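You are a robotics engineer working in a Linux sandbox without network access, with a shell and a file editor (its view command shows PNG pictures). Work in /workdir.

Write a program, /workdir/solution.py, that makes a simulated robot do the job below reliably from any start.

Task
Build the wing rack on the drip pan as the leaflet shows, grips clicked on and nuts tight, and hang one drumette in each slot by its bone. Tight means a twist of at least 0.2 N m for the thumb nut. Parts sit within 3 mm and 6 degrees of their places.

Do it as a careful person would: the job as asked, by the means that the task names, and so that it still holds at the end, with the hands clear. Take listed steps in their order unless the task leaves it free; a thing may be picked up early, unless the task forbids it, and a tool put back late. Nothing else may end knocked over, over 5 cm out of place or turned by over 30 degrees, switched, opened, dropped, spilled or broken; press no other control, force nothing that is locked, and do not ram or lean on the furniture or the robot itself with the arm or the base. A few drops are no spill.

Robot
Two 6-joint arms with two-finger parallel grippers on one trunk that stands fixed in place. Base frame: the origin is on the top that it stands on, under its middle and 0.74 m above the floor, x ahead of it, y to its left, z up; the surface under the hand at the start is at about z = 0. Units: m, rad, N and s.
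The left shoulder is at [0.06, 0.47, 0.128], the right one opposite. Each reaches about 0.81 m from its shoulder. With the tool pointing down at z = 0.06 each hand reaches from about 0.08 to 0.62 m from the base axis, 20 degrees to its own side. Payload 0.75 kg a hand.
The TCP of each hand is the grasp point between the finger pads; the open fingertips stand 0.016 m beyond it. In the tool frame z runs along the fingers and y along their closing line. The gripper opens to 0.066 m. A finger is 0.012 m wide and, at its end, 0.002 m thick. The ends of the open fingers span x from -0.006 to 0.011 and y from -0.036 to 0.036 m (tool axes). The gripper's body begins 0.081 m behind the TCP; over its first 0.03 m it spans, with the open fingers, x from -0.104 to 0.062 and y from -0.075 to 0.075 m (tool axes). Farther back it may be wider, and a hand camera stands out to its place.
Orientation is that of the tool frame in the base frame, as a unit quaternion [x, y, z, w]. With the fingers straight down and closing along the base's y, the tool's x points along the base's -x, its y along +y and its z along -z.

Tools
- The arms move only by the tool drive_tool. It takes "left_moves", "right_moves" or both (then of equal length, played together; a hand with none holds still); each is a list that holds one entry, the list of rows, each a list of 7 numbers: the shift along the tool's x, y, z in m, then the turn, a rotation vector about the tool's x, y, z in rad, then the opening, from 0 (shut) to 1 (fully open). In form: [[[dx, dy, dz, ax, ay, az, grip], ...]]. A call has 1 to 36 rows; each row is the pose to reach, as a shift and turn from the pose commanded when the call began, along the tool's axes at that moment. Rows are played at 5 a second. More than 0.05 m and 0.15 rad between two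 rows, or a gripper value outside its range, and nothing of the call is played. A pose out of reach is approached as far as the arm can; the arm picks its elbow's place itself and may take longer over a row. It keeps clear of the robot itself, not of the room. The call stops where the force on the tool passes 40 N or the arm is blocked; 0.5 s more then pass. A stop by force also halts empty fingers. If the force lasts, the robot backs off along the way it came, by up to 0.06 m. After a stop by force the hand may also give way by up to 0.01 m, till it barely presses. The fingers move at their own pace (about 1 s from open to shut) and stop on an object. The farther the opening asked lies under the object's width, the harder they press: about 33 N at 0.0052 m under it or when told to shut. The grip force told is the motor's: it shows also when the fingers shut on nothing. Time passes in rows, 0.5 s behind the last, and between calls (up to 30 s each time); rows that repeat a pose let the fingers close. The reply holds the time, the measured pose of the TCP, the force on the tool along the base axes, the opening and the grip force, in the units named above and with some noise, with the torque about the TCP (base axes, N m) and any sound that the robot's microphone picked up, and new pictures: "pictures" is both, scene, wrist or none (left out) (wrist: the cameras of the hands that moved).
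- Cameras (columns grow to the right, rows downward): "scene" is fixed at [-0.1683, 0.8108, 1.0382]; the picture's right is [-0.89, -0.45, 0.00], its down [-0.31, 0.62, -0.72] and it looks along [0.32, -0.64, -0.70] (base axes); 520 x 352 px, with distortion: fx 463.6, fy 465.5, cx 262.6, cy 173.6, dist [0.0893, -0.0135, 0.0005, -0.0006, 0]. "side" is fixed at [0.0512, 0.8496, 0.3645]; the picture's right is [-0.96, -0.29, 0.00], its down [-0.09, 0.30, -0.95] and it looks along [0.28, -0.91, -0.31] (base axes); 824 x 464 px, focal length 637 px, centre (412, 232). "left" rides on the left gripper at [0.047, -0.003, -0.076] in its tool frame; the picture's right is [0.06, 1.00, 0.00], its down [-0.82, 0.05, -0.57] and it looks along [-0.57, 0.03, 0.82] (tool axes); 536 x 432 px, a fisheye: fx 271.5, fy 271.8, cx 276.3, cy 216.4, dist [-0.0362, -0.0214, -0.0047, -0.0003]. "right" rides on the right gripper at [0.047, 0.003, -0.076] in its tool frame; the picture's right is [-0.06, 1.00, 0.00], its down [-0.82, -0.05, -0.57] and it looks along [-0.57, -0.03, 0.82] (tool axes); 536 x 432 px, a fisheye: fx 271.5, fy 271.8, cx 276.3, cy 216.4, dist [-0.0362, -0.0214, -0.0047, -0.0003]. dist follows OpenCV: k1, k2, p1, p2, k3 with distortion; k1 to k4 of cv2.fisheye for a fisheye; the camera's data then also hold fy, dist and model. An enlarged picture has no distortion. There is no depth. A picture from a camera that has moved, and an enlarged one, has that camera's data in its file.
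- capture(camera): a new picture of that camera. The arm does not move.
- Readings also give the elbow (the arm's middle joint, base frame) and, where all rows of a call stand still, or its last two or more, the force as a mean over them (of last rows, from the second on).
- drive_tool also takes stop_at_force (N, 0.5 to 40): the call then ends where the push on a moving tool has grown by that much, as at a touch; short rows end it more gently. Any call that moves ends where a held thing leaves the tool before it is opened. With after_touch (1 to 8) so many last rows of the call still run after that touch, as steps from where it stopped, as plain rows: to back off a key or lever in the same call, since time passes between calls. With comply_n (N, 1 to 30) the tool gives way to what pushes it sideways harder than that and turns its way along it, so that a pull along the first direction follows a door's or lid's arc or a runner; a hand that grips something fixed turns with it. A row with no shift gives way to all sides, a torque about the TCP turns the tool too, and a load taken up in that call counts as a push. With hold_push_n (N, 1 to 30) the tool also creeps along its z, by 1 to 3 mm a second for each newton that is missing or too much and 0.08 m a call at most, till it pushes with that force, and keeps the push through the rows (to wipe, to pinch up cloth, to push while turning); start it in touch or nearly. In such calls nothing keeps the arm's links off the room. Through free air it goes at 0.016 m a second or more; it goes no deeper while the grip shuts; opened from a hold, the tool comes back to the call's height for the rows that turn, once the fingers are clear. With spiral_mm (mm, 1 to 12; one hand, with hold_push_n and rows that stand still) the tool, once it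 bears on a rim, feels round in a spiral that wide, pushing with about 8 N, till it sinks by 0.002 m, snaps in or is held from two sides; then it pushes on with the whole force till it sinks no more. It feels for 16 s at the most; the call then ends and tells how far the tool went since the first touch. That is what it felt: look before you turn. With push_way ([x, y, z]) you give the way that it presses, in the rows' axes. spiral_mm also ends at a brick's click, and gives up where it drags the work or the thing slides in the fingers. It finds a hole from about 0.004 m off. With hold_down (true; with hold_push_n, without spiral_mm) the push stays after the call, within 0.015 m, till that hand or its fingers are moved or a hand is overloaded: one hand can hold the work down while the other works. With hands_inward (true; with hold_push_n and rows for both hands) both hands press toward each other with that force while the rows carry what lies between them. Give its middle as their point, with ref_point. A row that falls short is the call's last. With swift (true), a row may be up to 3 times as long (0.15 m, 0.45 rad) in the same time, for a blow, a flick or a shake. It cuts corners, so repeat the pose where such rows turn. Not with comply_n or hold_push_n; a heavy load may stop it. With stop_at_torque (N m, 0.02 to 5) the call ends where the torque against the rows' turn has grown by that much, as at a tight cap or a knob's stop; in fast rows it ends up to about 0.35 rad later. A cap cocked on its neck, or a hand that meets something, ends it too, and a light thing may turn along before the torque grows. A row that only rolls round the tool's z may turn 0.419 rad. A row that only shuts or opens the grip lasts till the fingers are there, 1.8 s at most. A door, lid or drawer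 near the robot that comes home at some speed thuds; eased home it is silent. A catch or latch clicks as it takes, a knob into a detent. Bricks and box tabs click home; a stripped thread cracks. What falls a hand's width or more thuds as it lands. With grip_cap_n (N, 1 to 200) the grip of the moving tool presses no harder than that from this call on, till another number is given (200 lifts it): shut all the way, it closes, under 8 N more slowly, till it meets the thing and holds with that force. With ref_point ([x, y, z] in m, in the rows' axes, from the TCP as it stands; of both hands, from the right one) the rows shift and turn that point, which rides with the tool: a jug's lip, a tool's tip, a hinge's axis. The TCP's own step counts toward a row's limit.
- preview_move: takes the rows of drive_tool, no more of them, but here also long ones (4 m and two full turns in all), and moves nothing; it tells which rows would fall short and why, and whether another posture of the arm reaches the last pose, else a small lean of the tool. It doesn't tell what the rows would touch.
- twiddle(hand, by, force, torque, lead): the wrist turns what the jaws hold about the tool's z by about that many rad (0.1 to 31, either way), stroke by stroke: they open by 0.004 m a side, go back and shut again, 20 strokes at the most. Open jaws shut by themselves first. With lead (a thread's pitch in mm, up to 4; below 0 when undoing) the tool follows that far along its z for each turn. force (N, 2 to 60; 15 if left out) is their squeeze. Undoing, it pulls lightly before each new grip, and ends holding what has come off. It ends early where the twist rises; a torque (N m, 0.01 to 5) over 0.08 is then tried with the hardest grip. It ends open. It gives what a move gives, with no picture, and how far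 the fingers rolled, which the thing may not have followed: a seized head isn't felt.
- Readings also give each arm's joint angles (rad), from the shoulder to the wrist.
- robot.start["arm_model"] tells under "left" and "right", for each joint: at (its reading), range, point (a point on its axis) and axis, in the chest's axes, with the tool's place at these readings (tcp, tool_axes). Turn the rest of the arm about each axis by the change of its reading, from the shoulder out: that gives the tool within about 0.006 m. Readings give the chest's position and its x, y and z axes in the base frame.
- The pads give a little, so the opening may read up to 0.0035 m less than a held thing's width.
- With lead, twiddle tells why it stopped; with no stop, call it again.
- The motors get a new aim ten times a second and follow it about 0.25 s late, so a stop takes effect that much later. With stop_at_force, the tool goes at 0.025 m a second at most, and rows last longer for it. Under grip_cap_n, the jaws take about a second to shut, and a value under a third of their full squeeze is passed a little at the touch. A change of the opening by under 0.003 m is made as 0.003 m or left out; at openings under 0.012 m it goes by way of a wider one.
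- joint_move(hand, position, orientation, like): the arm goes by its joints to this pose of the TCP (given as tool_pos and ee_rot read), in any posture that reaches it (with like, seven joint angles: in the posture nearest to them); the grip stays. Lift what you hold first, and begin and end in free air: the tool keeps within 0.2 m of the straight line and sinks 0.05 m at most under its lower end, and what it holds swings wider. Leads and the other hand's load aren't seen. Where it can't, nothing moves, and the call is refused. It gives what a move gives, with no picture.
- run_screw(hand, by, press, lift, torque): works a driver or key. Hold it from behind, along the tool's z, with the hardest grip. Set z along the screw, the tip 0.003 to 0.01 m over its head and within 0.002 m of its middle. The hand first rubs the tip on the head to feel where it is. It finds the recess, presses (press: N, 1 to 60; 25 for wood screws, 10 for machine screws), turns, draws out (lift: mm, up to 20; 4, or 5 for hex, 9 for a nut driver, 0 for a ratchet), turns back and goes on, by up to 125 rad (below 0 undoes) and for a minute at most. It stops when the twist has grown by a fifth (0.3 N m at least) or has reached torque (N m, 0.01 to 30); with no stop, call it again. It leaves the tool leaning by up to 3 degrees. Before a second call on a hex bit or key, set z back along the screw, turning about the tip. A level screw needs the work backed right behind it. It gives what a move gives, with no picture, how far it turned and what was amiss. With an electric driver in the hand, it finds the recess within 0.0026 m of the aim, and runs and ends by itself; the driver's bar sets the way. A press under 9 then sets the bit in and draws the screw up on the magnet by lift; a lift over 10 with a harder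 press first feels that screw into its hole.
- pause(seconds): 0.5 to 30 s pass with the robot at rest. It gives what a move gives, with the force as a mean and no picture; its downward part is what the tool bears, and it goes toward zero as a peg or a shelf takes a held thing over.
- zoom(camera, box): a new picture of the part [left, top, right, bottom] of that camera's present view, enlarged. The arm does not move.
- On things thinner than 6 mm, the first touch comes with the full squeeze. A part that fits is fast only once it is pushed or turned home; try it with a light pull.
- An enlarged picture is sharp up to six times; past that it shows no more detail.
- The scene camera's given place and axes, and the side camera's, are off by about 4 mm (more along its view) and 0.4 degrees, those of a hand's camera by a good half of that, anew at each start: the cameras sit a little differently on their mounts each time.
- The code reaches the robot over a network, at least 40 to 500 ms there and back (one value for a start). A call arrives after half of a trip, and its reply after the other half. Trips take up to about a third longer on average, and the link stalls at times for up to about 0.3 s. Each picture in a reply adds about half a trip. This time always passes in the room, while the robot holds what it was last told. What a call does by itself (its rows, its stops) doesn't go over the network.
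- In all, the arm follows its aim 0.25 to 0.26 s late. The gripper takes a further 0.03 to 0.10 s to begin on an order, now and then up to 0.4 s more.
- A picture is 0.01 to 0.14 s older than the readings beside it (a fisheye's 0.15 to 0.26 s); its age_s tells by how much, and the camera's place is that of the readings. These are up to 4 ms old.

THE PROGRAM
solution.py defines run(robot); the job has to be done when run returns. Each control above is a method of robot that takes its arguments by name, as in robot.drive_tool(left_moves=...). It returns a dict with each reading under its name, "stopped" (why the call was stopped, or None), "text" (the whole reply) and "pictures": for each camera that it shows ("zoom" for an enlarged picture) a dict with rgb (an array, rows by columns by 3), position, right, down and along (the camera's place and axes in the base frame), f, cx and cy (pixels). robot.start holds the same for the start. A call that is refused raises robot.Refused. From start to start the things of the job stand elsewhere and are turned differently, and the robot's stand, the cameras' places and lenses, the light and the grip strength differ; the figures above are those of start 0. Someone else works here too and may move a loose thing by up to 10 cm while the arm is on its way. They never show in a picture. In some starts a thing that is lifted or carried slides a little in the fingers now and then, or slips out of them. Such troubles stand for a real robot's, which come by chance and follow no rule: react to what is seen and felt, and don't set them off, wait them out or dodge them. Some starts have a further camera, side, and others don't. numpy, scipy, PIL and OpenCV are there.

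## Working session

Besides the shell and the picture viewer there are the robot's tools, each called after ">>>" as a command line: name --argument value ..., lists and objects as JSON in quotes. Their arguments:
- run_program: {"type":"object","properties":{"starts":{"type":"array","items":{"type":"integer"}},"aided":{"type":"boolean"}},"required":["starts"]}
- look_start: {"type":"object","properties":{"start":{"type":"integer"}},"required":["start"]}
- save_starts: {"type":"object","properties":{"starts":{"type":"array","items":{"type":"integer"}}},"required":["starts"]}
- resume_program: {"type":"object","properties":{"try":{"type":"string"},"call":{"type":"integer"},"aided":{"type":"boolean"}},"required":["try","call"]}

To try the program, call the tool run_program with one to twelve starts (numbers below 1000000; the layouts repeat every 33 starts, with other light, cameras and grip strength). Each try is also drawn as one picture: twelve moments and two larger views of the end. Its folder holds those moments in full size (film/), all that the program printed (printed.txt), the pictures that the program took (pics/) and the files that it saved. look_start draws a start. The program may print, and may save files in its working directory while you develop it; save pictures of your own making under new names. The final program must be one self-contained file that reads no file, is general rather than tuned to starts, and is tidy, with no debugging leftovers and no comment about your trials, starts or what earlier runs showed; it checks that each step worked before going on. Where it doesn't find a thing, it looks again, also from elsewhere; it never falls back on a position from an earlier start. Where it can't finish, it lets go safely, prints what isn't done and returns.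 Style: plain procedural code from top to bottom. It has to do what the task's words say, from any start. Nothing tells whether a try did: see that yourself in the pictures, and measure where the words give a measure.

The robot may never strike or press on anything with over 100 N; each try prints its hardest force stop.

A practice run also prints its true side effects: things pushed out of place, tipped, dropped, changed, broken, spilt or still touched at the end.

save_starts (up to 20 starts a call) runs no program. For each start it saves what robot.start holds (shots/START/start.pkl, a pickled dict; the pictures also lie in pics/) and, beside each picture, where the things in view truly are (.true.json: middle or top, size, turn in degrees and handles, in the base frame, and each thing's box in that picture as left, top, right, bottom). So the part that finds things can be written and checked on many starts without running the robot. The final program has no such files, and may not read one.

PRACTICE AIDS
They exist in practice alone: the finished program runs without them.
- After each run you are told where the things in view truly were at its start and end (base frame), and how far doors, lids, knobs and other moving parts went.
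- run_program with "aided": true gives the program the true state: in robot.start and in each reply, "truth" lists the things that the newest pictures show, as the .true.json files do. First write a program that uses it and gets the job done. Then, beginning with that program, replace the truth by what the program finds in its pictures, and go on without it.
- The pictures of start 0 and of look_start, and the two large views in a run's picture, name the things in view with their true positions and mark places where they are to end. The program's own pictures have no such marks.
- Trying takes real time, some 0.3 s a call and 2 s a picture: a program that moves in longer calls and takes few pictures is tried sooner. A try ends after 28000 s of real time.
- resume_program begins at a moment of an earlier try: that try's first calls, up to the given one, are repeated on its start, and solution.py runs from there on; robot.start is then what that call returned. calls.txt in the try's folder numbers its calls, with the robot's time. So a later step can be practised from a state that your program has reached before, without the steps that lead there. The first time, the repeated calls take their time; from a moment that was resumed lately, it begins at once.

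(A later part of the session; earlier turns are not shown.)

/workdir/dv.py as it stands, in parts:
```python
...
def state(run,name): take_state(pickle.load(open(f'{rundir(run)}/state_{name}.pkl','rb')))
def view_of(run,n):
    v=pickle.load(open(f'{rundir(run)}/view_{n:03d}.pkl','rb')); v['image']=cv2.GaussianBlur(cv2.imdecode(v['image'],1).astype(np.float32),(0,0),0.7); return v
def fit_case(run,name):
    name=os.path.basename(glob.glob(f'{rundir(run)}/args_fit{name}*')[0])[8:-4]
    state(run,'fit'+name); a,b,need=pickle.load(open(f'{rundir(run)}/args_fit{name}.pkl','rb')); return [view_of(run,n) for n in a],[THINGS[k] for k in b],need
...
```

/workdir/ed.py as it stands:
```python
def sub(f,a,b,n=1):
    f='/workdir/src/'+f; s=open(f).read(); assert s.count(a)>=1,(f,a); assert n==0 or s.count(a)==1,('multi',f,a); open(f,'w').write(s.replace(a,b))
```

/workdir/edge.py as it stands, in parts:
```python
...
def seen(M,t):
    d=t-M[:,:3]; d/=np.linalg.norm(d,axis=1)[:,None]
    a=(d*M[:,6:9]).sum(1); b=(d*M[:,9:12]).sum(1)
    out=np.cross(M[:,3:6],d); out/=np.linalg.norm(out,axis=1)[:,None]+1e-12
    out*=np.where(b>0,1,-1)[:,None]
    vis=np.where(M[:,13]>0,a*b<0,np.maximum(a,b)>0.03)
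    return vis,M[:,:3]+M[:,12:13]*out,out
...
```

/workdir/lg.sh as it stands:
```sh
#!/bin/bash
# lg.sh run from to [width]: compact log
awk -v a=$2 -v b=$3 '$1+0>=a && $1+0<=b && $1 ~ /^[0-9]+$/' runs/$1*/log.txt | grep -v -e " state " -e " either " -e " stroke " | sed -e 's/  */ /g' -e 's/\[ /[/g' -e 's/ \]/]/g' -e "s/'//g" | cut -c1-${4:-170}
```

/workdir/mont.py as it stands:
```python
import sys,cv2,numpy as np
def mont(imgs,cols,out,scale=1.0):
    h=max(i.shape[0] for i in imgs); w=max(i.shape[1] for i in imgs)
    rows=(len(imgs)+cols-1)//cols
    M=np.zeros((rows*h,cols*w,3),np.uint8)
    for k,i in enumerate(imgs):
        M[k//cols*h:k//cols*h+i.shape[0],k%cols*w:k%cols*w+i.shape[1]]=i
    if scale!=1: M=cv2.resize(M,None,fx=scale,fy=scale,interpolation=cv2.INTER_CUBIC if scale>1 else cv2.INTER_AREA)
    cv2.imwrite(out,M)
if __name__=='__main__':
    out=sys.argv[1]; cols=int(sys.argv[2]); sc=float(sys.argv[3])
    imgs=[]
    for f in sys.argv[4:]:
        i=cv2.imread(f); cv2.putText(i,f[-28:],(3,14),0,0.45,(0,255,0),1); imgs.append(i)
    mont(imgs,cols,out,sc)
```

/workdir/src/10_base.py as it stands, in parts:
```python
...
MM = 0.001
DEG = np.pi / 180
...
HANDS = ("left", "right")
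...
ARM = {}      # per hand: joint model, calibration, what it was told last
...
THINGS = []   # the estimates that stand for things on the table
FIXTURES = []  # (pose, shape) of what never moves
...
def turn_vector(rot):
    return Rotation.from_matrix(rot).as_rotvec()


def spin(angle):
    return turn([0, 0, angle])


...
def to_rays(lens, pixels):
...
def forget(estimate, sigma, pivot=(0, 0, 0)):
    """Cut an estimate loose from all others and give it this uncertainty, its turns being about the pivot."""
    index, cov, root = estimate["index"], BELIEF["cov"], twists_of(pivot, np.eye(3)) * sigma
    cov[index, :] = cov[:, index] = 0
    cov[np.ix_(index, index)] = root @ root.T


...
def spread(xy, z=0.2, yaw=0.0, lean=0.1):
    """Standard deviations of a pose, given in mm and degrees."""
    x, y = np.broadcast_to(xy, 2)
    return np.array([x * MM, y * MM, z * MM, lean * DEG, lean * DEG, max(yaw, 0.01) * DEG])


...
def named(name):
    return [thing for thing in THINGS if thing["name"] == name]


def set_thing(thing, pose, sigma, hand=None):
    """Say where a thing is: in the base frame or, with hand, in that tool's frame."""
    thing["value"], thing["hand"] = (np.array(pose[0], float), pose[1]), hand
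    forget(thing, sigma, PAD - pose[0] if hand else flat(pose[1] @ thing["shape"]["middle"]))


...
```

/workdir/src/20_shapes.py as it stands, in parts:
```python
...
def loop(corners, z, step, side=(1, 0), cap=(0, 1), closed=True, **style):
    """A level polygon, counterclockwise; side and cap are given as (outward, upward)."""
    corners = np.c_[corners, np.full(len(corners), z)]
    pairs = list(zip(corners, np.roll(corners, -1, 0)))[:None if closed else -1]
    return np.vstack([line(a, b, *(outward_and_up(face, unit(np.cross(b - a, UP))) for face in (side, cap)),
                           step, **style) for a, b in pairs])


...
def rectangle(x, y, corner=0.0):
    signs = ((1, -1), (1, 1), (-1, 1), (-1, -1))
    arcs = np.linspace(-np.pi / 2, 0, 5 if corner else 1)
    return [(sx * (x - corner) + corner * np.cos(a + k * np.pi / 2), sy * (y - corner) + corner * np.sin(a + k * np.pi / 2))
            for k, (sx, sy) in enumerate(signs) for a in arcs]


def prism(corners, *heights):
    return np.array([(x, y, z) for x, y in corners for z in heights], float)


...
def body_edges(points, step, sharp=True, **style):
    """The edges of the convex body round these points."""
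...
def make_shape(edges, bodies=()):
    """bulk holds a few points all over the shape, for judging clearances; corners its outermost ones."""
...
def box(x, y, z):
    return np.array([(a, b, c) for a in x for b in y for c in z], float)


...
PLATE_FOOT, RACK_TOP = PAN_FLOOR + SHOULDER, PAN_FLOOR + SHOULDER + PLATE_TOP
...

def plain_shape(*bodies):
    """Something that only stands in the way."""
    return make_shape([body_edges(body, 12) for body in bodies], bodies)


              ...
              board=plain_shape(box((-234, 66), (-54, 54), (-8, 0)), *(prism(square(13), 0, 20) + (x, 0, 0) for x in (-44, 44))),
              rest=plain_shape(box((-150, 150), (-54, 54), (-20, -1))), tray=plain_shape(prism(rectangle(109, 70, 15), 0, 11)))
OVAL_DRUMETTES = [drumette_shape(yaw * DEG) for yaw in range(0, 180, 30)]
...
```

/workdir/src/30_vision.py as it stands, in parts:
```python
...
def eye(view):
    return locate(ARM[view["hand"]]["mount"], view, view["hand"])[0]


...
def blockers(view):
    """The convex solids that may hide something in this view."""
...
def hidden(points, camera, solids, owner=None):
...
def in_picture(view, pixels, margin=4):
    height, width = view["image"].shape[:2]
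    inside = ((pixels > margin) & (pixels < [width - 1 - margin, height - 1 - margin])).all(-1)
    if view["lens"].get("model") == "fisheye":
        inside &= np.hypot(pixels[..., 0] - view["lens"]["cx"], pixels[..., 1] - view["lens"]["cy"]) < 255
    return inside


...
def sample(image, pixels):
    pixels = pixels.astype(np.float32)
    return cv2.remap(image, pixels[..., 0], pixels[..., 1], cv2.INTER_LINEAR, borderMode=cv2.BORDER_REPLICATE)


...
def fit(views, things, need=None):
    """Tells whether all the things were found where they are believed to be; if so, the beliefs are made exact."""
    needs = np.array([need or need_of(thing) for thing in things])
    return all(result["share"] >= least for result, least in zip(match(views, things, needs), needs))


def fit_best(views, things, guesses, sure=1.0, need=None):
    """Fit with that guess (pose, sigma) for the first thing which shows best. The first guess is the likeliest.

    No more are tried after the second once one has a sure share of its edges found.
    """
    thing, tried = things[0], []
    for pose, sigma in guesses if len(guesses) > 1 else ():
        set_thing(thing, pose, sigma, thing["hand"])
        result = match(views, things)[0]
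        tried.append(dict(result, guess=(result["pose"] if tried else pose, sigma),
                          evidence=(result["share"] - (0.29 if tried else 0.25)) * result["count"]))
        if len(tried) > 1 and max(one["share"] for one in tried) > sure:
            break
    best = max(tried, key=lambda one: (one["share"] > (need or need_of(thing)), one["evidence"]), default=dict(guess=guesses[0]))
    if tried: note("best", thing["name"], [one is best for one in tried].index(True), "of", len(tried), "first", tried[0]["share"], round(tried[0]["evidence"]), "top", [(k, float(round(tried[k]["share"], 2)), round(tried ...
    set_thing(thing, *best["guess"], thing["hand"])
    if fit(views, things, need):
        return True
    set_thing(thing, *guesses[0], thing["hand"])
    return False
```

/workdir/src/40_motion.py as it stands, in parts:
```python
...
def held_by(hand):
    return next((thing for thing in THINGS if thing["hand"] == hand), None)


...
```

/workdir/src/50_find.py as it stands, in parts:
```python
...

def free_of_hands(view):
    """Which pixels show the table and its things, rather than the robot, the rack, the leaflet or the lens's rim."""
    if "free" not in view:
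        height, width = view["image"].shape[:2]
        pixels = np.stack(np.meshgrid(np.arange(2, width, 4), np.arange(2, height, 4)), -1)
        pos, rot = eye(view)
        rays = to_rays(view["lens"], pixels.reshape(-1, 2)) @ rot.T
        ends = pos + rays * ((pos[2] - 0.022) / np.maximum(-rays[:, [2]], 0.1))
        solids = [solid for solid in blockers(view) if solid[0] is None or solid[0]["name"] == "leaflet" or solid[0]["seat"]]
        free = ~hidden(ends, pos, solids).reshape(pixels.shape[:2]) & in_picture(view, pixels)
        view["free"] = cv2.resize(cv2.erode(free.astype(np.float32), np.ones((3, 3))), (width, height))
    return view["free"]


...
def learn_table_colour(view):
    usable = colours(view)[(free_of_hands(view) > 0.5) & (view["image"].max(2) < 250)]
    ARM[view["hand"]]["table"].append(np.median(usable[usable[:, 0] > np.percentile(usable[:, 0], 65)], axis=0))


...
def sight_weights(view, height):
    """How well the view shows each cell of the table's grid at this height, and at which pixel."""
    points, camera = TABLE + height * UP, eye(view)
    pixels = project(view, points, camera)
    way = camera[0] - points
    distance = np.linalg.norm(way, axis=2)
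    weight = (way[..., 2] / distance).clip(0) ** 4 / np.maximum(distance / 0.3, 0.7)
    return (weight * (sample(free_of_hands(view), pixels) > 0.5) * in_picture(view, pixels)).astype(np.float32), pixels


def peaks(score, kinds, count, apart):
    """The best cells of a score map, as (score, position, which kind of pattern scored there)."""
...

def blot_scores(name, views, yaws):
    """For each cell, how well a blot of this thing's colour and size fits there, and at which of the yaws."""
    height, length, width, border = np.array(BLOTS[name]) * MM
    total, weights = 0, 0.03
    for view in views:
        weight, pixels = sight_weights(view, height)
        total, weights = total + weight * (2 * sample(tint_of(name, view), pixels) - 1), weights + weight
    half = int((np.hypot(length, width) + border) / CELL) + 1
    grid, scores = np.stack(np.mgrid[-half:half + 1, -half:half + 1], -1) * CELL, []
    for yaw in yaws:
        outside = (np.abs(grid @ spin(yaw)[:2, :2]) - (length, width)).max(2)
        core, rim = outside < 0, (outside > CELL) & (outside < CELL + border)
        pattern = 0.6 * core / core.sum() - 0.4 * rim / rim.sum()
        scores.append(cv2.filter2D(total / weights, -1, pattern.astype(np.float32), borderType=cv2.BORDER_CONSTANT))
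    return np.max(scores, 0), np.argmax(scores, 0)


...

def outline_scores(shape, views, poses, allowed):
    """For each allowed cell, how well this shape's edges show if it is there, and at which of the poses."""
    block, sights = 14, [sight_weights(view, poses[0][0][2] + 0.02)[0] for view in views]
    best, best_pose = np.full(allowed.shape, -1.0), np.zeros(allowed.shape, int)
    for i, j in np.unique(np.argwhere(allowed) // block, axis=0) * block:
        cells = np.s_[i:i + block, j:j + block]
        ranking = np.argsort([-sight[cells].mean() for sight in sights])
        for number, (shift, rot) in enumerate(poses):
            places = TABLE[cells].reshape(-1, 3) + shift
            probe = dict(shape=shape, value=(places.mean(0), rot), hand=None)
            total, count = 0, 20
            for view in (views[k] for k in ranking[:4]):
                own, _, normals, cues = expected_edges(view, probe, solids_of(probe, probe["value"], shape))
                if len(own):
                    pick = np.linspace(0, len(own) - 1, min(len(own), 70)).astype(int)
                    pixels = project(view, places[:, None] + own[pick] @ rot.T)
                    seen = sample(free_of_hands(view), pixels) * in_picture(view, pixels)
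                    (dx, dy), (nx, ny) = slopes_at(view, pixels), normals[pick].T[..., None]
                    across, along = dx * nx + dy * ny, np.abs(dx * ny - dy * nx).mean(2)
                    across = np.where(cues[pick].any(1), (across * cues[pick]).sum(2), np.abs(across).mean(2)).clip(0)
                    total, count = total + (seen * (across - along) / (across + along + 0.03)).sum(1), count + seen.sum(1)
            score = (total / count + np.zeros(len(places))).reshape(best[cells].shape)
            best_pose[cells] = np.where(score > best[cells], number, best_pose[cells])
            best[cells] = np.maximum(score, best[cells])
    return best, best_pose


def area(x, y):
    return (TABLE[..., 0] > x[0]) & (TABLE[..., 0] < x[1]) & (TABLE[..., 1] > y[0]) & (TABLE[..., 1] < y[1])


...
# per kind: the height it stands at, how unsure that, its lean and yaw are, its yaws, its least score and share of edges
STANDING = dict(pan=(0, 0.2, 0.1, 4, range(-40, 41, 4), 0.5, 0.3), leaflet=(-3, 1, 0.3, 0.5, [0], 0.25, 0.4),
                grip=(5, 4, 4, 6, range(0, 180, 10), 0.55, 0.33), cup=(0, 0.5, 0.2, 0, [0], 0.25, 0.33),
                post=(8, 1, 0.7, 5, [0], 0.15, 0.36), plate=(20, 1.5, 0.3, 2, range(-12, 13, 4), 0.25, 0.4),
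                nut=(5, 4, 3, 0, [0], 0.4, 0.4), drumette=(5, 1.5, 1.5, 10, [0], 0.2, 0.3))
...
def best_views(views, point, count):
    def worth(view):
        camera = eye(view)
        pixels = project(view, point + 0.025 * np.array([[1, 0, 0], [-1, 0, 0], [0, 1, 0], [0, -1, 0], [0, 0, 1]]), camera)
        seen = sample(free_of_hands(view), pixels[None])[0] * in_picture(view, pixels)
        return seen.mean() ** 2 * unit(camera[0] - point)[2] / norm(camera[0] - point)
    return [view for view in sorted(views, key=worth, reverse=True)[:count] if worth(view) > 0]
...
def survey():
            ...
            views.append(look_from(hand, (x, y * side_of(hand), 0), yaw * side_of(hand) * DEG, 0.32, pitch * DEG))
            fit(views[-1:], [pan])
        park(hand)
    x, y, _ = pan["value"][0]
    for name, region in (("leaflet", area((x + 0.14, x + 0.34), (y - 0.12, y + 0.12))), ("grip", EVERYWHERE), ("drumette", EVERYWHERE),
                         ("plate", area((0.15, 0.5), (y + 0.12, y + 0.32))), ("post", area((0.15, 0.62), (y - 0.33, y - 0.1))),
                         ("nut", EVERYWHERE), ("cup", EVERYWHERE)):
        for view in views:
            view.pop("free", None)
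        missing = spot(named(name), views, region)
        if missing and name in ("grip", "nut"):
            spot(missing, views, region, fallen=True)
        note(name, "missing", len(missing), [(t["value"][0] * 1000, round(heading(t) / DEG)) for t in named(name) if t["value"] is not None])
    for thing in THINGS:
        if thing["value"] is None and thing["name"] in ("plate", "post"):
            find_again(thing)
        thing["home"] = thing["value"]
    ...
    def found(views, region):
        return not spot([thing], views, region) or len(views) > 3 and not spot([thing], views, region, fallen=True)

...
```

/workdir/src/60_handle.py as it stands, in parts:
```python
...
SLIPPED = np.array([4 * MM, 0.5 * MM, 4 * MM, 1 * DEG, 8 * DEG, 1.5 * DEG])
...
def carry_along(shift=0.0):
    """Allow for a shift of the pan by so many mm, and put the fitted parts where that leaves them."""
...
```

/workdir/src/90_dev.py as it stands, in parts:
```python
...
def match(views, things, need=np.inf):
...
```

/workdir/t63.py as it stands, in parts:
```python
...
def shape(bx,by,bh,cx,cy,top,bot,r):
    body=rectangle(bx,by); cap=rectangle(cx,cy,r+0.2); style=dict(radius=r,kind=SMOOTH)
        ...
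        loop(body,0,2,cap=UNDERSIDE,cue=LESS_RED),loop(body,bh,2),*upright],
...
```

View /workdir/v/a.png

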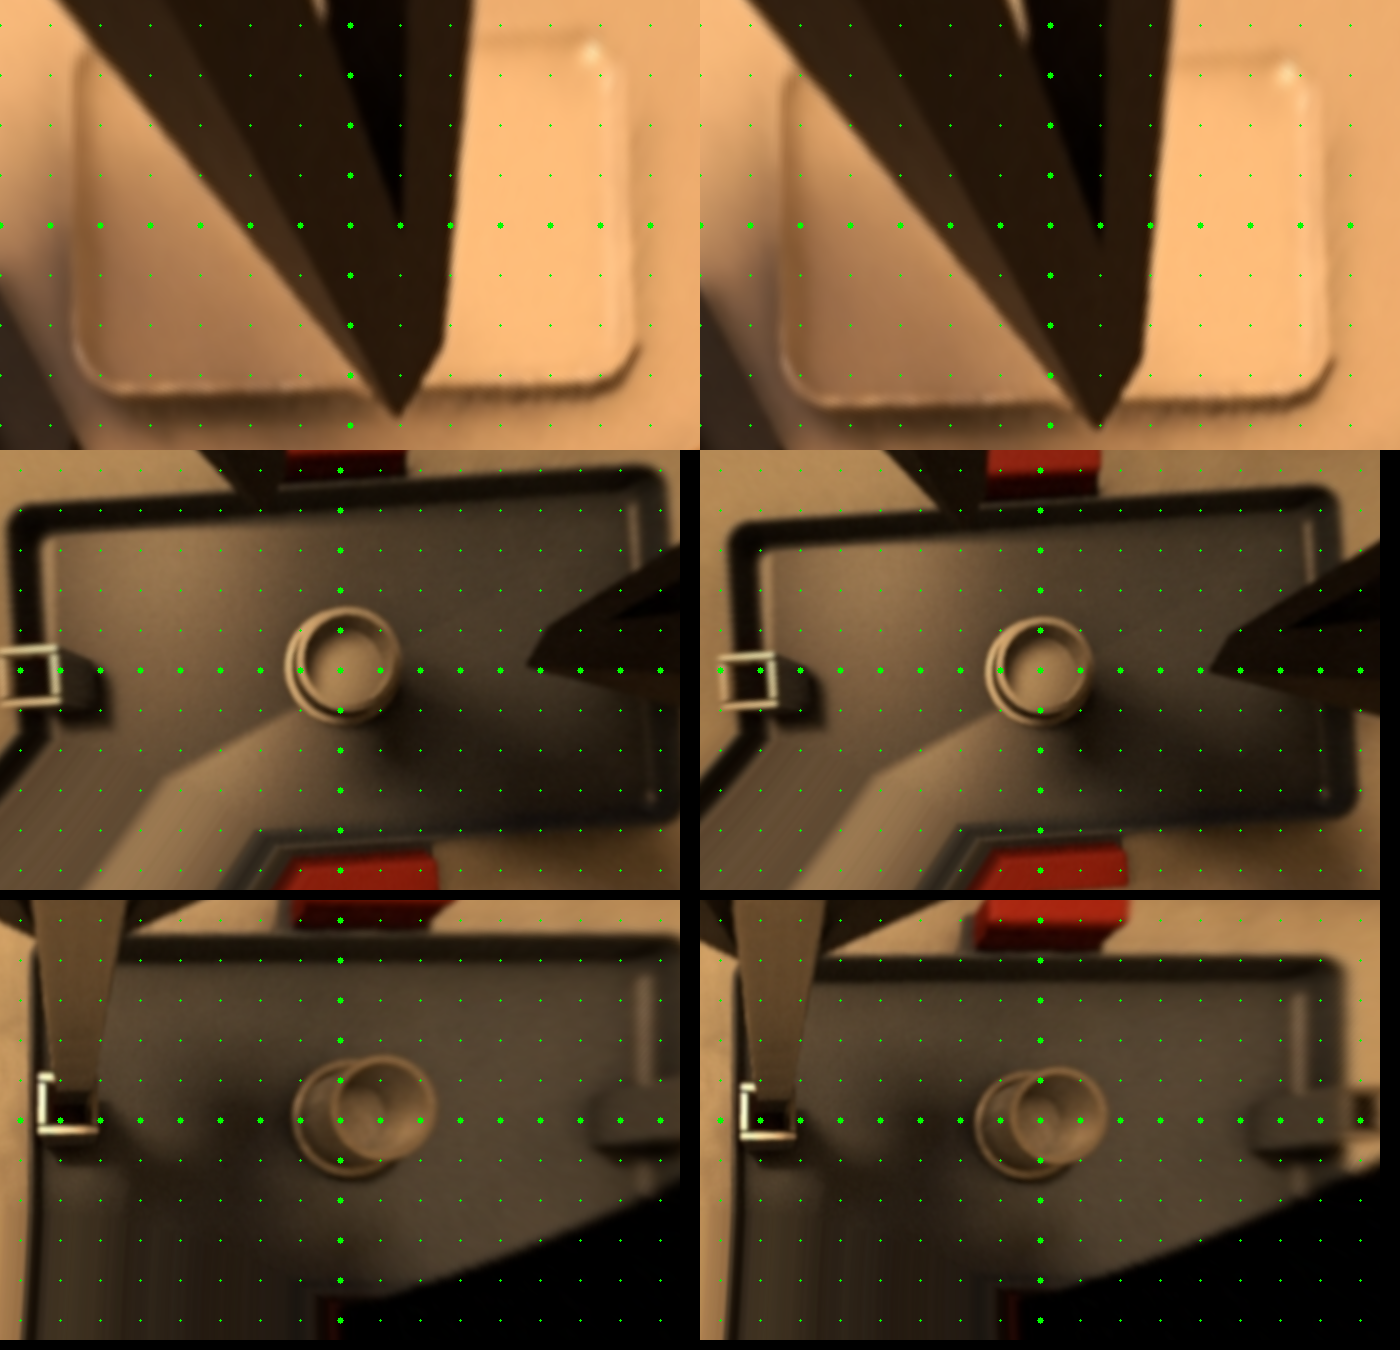

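```bash
cd /workdir && cat > t83.py <<'E'
from dv import *
run='038_start176'
views,things,need=fit_case(run,'050_67')
post=held_by('right'); pos,rot=post['value']; print(pos*1000)
fit(views,things,0.3); carry_along(0.5)
for dz in (0,7,13,19,25,31):
  for a in (0,):
    set_thing(post,(pos+[0,0,dz*MM],rot),SLIPPED,'right')
    t=time.time(); r=match(views,[post]+things)[0]
    print(dz,round(r['share'],2),r['count'],(r['pose'][0]-pos)*1000,turn_vector(r['pose'][1]@rot.T)/DEG,time.time()-t)
E
python t83.py; for r in 175 179 184; do a=$(grep "TROUBLE" runs/038_start$r/log.txt | head -1 | awk '{print $1}'); echo $r; ./lg.sh 038_start$r $((a-14)) $((a+12)) 200 | tail -16; done
```

```text
[15.58  0.   73.28]
0 0.37 166 [3.8  0.95 1.72] [-0.1   2.43  0.11] 0.1016998291015625
7 0.4 174 [4.11 0.84 5.79] [0.1  1.75 1.05] 0.1040351390838623
13 0.42 182 [ 8.76  0.51 12.84] [0.37 4.33 1.05] 0.1112511157989502
19 0.58 195 [ 7.65  0.91 22.99] [0.01 1.79 0.63] 0.10774064064025879
25 0.58 195 [ 7.65  0.92 23.07] [0.01 1.8  0.62] 0.1025857925415039
31 0.58 195 [ 7.65  0.92 23.15] [0.   1.81 0.6 ] 0.096435546875
175
 416 735.9 fit 079_91 nut 0.62 d[-0.1 1.7 -0.2] r[0.3 -0.4 0.] plate 0.60 d[-0.2 0.6 0.4] r[-0.1 0. 0.] 
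 416 735.9 seated nut [0.1 1.1 -0.6] lean [0.3 -0.4 0.]
 421 743.3 take nut miss [-0.3 0. -0.8] width 25.20 force 32.90 moved [-0.3 -0.3 1.2]
 425 748.7 twists [31. 36. 41.] friction 0.01 25.20
 428 752.7 STEP nut 2
 428 752.7 plan nut right cost 3.83 open 42.00 tool [0.1 -0. -10.] [0. 0. -10.] from [353.5 -167.7 8.9] to (spot, array([159.6, 48.6, 113.4]))
 430 758.2 best nut 0 of 2 first 0.30 5 top [(0, 0.3, 5), (1, 0.33, 4)]
 430 758.2 fit 080_92 nut 0.30 d[0. 0. 0.] r[0. 0. 0.] REJECTED
 430 758.2 TROUBLE a nut is not where it was
 435 765.1 fit 082_93 nut 0.59 d[-0.9 -3.9 2.6] r[-3. -3.4 0.] 
 439 772.5 best nut 0 of 27 first 0.43 37 top [(0, 0.43, 37), (1, 0.44, 31), (26, 0.28, -2)]
 439 772.5 fit 084_94 nut 0.43 d[-0.1 0.6 1.9] r[-0.1 -0.5 0.] 
 439 772.5 inspected nut [353.4 -167.8 8.9] lean [-0.1 -0.5 0.] low 8.84
 439 772.5 plan nut right cost 3.90 open 42.00 tool [0.1 -0. -10.] [0. 0. -10.] from [353.4 -167.8 8.9] to (spot, array([159.7, 48.6, 113.4]))
 441 781.7 best nut 0 of 2 first 0.41 15 top [(0, 0.41, 15), (1, 0.41, 11)]
 441 781.7 fit 085_95 nut 0.41 d[-0.1 -0.4 0.7] r[0.2 0.1 -3.7] 
179
 132 247.5 take grip miss [-0.3 0.4 -0.6] width 16.50 force 32.80 moved [0.3 -0.6 0.1]
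 133 249.1 put away grip 4.72 [139.9 8.9 20.4] tool [-1.1 -1.4 -9.8]
 135 255.5 best grip 0 of 2 first 0.64 42 top [(0, 0.64, 42), (1, 0.66, 41)]
 135 255.5 fit 039_58 grip 0.64 d[-0.7 -0.9 -0.4] r[-0.5 0.5 0.5] 
 135 255.5 put away grip 4.72 [138.3 9. 20.3] tool [-1. -1.4 -9.9]
 140 262.2 low 0.85 [1.2, 1.9, 8.5]
 143 266.1 plan grip left cost 2.87 open 34.00 tool [-0. 0.1 -10.] [-0. 0. -10.] from [125.3 -8.4 1.] to [0. 98. 15.6]
 146 276.4 best grip 0 of 2 first 0.01 -38 top [(0, 0.01, -38), (1, 0.01, -45)]
 146 276.4 fit 040_59 grip 0.01 d[0. 0. 0.] r[0. 0. 0.] REJECTED
 146 276.4 TROUBLE a grip is not where it was
 152 290.2 fit 041_60 grip 0.68 d[-2.4 -0.1 -0.5] r[3.2 6.9 -0.4] 
 156 297.0 best grip 0 of 9 first 0.76 178 top [(0, 0.76, 178), (1, 0.76, 165), (4, 0.6, 102)]
 156 297.0 fit 044_61 grip 0.76 d[0.3 0.8 -0.7] r[0.2 0.3 -0.4] 
 156 297.0 inspected grip [111.4 -82.2 1.6] lean [0.2 0.3 -0.] low 1.50
 156 297.0 plan grip left cost 2.95 open 34.00 tool [-0. 0. -10.] [-0. 0. -10.] from [111.4 -82.2 1.6] to [0. 98. 15.6]
184
 139 264.7 enter grip miss [0.2 -0. 1.7] off [0.7 -0.2 7.4] depth 10.90 turn [0. -0.3 -0.4]
 140 265.6 sink [0.2 -0. 1.1]
 141 267.8 * drive_tool None heard: snap
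 141 267.8 home grip off [0.4 0.4 -0.2] [0.8, -1.3, 27.4]
 144 272.8 STEP steam cup
 148 283.2 best cup 15 of 19 first 0.01 -71 top [(15, 0.03, -43), (17, 0.0, -47), (18, 0.01, -48)]
 148 283.2 fit 042_60 cup 0.03 d[0. 0. 0.] r[0. 0. 0.] REJECTED
 148 283.2 TROUBLE a cup is not where it was
 153 292.4 fit 043_61 cup 0.42 d[-1.2 -1.4 0.1] r[-0. -0. 0.] 
 159 311.0 best cup 0 of 19 first 0.55 96 top [(0, 0.55, 96), (1, 0.54, 80), (8, 0.54, 79)]
 159 311.0 fit 046_62 cup 0.55 d[-0.6 -0.4 -0.8] r[-0.3 -0.2 -0.] 
 159 311.0 inspected cup [130.6 108.1 1.2] lean [-0.3 -0.2 0.] low 1.10
 159 311.0 plan cup left cost 0.64 open 62.00 tool [0. -0.1 -10.] [0. -0. -10.] from [130.6 108.1 1.2] to [0. 0. 4.]
```

```bash
cd /workdir && cp -r src src_bak5 && cat > t84.py <<'E'
from dv import *
for d in sorted(glob.glob('runs/03[78]*')):
    run=d[5:]
    fs=sorted(glob.glob(d+'/args_fit*'))
    state(run,'end')
    for h in HANDS:
        ARM[h]['offsets']['value']=np.zeros(6); ARM[h]['mount']['value']=ARM[h]['given_mount']; ARM[h]['table']=[]
        forget(ARM[h]['offsets'],[0.02, 0.015, 0.02, 0.035, 0.04, 0.035]); forget(ARM[h]['mount'],spread(2.5, 2.5, 0.3, 0.3))
    for t in THINGS: t.update(value=None,seat=None,hand=None)
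    del FIXTURES[3:]
    v=view_of(run,1); learn_table_colour(v)
    yaws=np.array(STANDING['pan'][4])*DEG
    s,b=blot_scores('pan',[v],yaws)
    pan=named('pan')[0]; out=''
    for p in peaks(np.where(area((0.1, 0.6), (-0.3, 0.3)),s,-1),b,4,0.026):
        set_thing(pan,(p[1],spin(yaws[p[2]])),spread(25,0.2,4,0.1))
        r=match([v],[pan])[0]; out+=' | %.2f %.2f %s'%(p[0],r['share'],(r['pose'][0][:2]*1000).round())
    print(run,out)
E
python t84.py; grep -h " sink " runs/03[78]*/log.txt | sed -e 's/.*\[//' -e 's/\]//' | awk '{r=sqrt($1*$1+$2*$2); print int(r)}' | sort -n | uniq -c | tr '\n' ';'
```

```text
037_start133  | 0.63 0.70 [323. -27.] | 0.55 0.70 [321. -27.] | 0.53 0.70 [326. -28.] | 0.51 0.70 [326. -29.]
037_start134  | 0.63 0.69 [384.   6.] | 0.54 0.69 [380.   8.] | 0.50 0.68 [371.  17.] | 0.50 0.69 [387.   3.]
037_start135  | 0.60 0.71 [292.  60.] | 0.52 0.71 [287.  60.] | 0.50 0.71 [283.  61.] | 0.48 0.71 [299.  57.]
037_start136  | 0.62 0.67 [370.  62.] | 0.52 0.67 [369.  64.] | 0.51 0.67 [365.  64.] | 0.49 0.67 [359.  68.]
037_start137  | 0.69 0.75 [316.  62.] | 0.55 0.75 [321.  60.] | 0.53 0.75 [312.  64.] | 0.52 0.75 [310.  63.]
037_start139  | 0.62 0.70 [371.  68.] | 0.53 0.70 [364.  71.] | 0.52 0.70 [372.  68.] | 0.47 0.70 [360.  74.]
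037_start148  | 0.64 0.68 [372.  64.] | 0.53 0.68 [367.  67.] | 0.49 0.68 [361.  70.] | 0.48 0.68 [373.  64.]
037_start149  | 0.61 0.72 [377. -45.] | 0.55 0.72 [374. -44.] | 0.51 0.72 [380. -47.] | 0.47 0.72 [371. -42.]
037_start150  | 0.62 0.72 [388. -58.] | 0.53 0.72 [390. -56.] | 0.53 0.72 [385. -56.] | 0.47 0.72 [389. -60.]
037_start156  | 0.62 0.71 [371.  64.] | 0.54 0.71 [362.  70.] | 0.53 0.71 [366.  66.] | 0.50 0.71 [370.  65.]
038_start171  | 0.65 0.73 [331.  68.] | 0.55 0.73 [336.  66.] | 0.52 0.72 [328.  68.] | 0.49 0.72 [330.  68.]
038_start173  | 0.60 0.73 [374. -35.] | 0.54 0.73 [371. -33.] | 0.49 0.73 [378. -36.] | 0.46 0.72 [368. -31.]
038_start174  | 0.49 0.74 [280.  69.] | 0.47 0.74 [275.  69.] | 0.43 0.74 [279.  68.] | 0.43 0.74 [271.  70.]
038_start175  | 0.59 0.70 [373.  65.] | 0.52 0.71 [368.  67.] | 0.50 0.71 [364.  72.] | 0.50 0.70 [374.  65.]
038_start176  | 0.63 0.65 [358. -34.] | 0.55 0.65 [361. -36.] | 0.54 0.65 [355. -33.] | 0.50 0.65 [350. -25.]
038_start177  | 0.64 0.63 [373.  68.] | 0.54 0.63 [368.  71.] | 0.52 0.63 [378.  67.] | 0.50 0.63 [364.  75.]
038_start178  | 0.61 0.70 [369.  69.] | 0.52 0.70 [371.  68.] | 0.51 0.70 [363.  72.] | 0.49 0.35 [385.  79.]
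038_start179  | 0.63 0.67 [355.  51.] | 0.53 0.67 [351.  53.] | 0.52 0.67 [347.  57.] | 0.50 0.67 [357.  51.]
038_start180  | 0.66 0.72 [345.  68.] | 0.53 0.72 [347.  68.] | 0.53 0.72 [340.  70.] | 0.50 0.72 [336.  72.]
038_start184  | 0.63 0.65 [330.   7.] | 0.53 0.65 [331.   6.] | 0.52 0.65 [324.  10.] | 0.51 0.65 [332.   6.]
    134 0;    147 1;     22 2;      1 5;      1 10;      1 13;
```

```bash
cd /workdir && cat ed.py && cat > e9.py <<'E'
from ed import sub
sub('20_shapes.py','''              rest=plain_shape(box((-150, 150), (-54, 54), (-20, -1))), tray=plain_shape(prism(rectangle(109, 70, 15), 0, 11)))''',
'''              rest=plain_shape(box((-150, 150), (-54, 54), (-20, -12)), *(box((x, x + 12), (-44, 44), (-12, -1)) for x in (-90, 78))),
              tray=make_shape([loop(rectangle(107, 68, 15), 11, 5)], [prism(rectangle(109, 70, 15), 0, 4)]))''')
sub('20_shapes.py','''def plain_shape(*bodies):
    """Something that only stands in the way."""
    return make_shape([body_edges(body, 12) for body in bodies], bodies)''','''def plain_shape(*bodies):
    """Something that only stands in the way."""
    return make_shape([body_edges(body, 12) for body in bodies], bodies)''')

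sub('30_vision.py','''    No more are tried after the second once one has a sure share of its edges found.
''','''    No more are tried if one of the first two has a sure share of its edges found.
''')
sub('30_vision.py','if len(tried) > 1 and max(','if len(tried) == 2 and max(')

sub('50_find.py','''def free_of_hands(view):
    """Which pixels show the table and its things, rather than the robot, the rack, the leaflet or the lens's rim."""
    if "free" not in view:
        height, width = view["image"].shape[:2]
        pixels = np.stack(np.meshgrid(np.arange(2, width, 4), np.arange(2, height, 4)), -1)
        pos, rot = eye(view)
        rays = to_rays(view["lens"], pixels.reshape(-1, 2)) @ rot.T
        ends = pos + rays * ((pos[2] - 0.022) / np.maximum(-rays[:, [2]], 0.1))
        solids = [solid for solid in blockers(view) if solid[0] is None or solid[0]["name"] == "leaflet" or solid[0]["seat"]]
        free = ~hidden(ends, pos, solids).reshape(pixels.shape[:2]) & in_picture(view, pixels)
        view["free"] = cv2.resize(cv2.erode(free.astype(np.float32), np.ones((3, 3))), (width, height))
    return view["free"]
''','''def open_pixels(view, height=0.0):
    """Which pixels show what lies at this height, rather than the robot, the rack, the leaflet or the lens's rim."""
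    level, known = 0.022 if height < 0.08 else RACK_TOP * MM + 0.005, view.setdefault("open", {})
    if level not in known:
        rows, columns = view["image"].shape[:2]
        pixels = np.stack(np.meshgrid(np.arange(2, columns, 4), np.arange(2, rows, 4)), -1)
        pos, rot = eye(view)
        rays = to_rays(view["lens"], pixels.reshape(-1, 2)) @ rot.T
        ends = pos + rays * ((pos[2] - level) / np.maximum(-rays[:, [2]], 0.1))
        solids = [solid for solid in blockers(view) if solid[0] is None or solid[0]["name"] == "leaflet" or solid[0]["seat"]]
        free = ~hidden(ends, pos, solids).reshape(pixels.shape[:2]) & in_picture(view, pixels)
        known[level] = cv2.resize(cv2.erode(free.astype(np.uint8) * 255, np.ones((3, 3))), (columns, rows))
    return known[level]


def shows(view, pixels, height):
    return (sample(open_pixels(view, height), pixels) > 127) & in_picture(view, pixels)
''')
sub('50_find.py','(free_of_hands(view) > 0.5) & (view','(open_pixels(view) > 127) & (view')
sub('50_find.py','(weight * (sample(free_of_hands(view), pixels) > 0.5) * in_picture(view, pixels)).astype','(weight * shows(view, pixels, height)).astype')
sub('50_find.py','''def blot_scores(name, views, yaws):
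    """For each cell, how well a blot of this thing's colour and size fits there, and at which of the yaws."""''','''def blot_scores(name, views, yaws, level=0.0):
    """For each cell, how well a blot of this thing's colour and size fits there, and at which of the yaws."""''')
sub('50_find.py','weight, pixels = sight_weights(view, height)\n','weight, pixels = sight_weights(view, level + height)\n')
sub('50_find.py','def outline_scores(shape, views, poses, allowed):','def outline_scores(shape, views, poses, allowed, used=4):')
sub('50_find.py','for k in ranking[:4]','for k in ranking[:used]')
sub('50_find.py','seen = sample(free_of_hands(view), pixels) * in_picture(view, pixels)\n                    (dx','seen = shows(view, pixels, shift[2])\n                    (dx')
sub('50_find.py','''        seen = sample(free_of_hands(view), pixels[None])[0] * in_picture(view, pixels)
        return seen.mean() ** 2''','''        return shows(view, pixels[None], point[2]).mean() ** 2''')
sub('50_find.py','view.pop("free", None)','view.pop("open", None)')
sub('50_find.py','range(-40, 41, 4), 0.5, 0.3)','range(-40, 41, 4), 0.2, 0.4)')
E
python e9.py; grep -n free_of_hands src/*.py; sed -n '/^def spot(/,/^def looks_right/p' src/50_find.py | head -3
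```

```text
def sub(f,a,b,n=1):
    f='/workdir/src/'+f; s=open(f).read(); assert s.count(a)>=1,(f,a); assert n==0 or s.count(a)==1,('multi',f,a); open(f,'w').write(s.replace(a,b))
def spot(things, views, region, fallen=False):
    """Find things of one kind in these views, upright or else fallen. Returns those that were not found."""
    name, missing = things[0]["name"], list(things)
```

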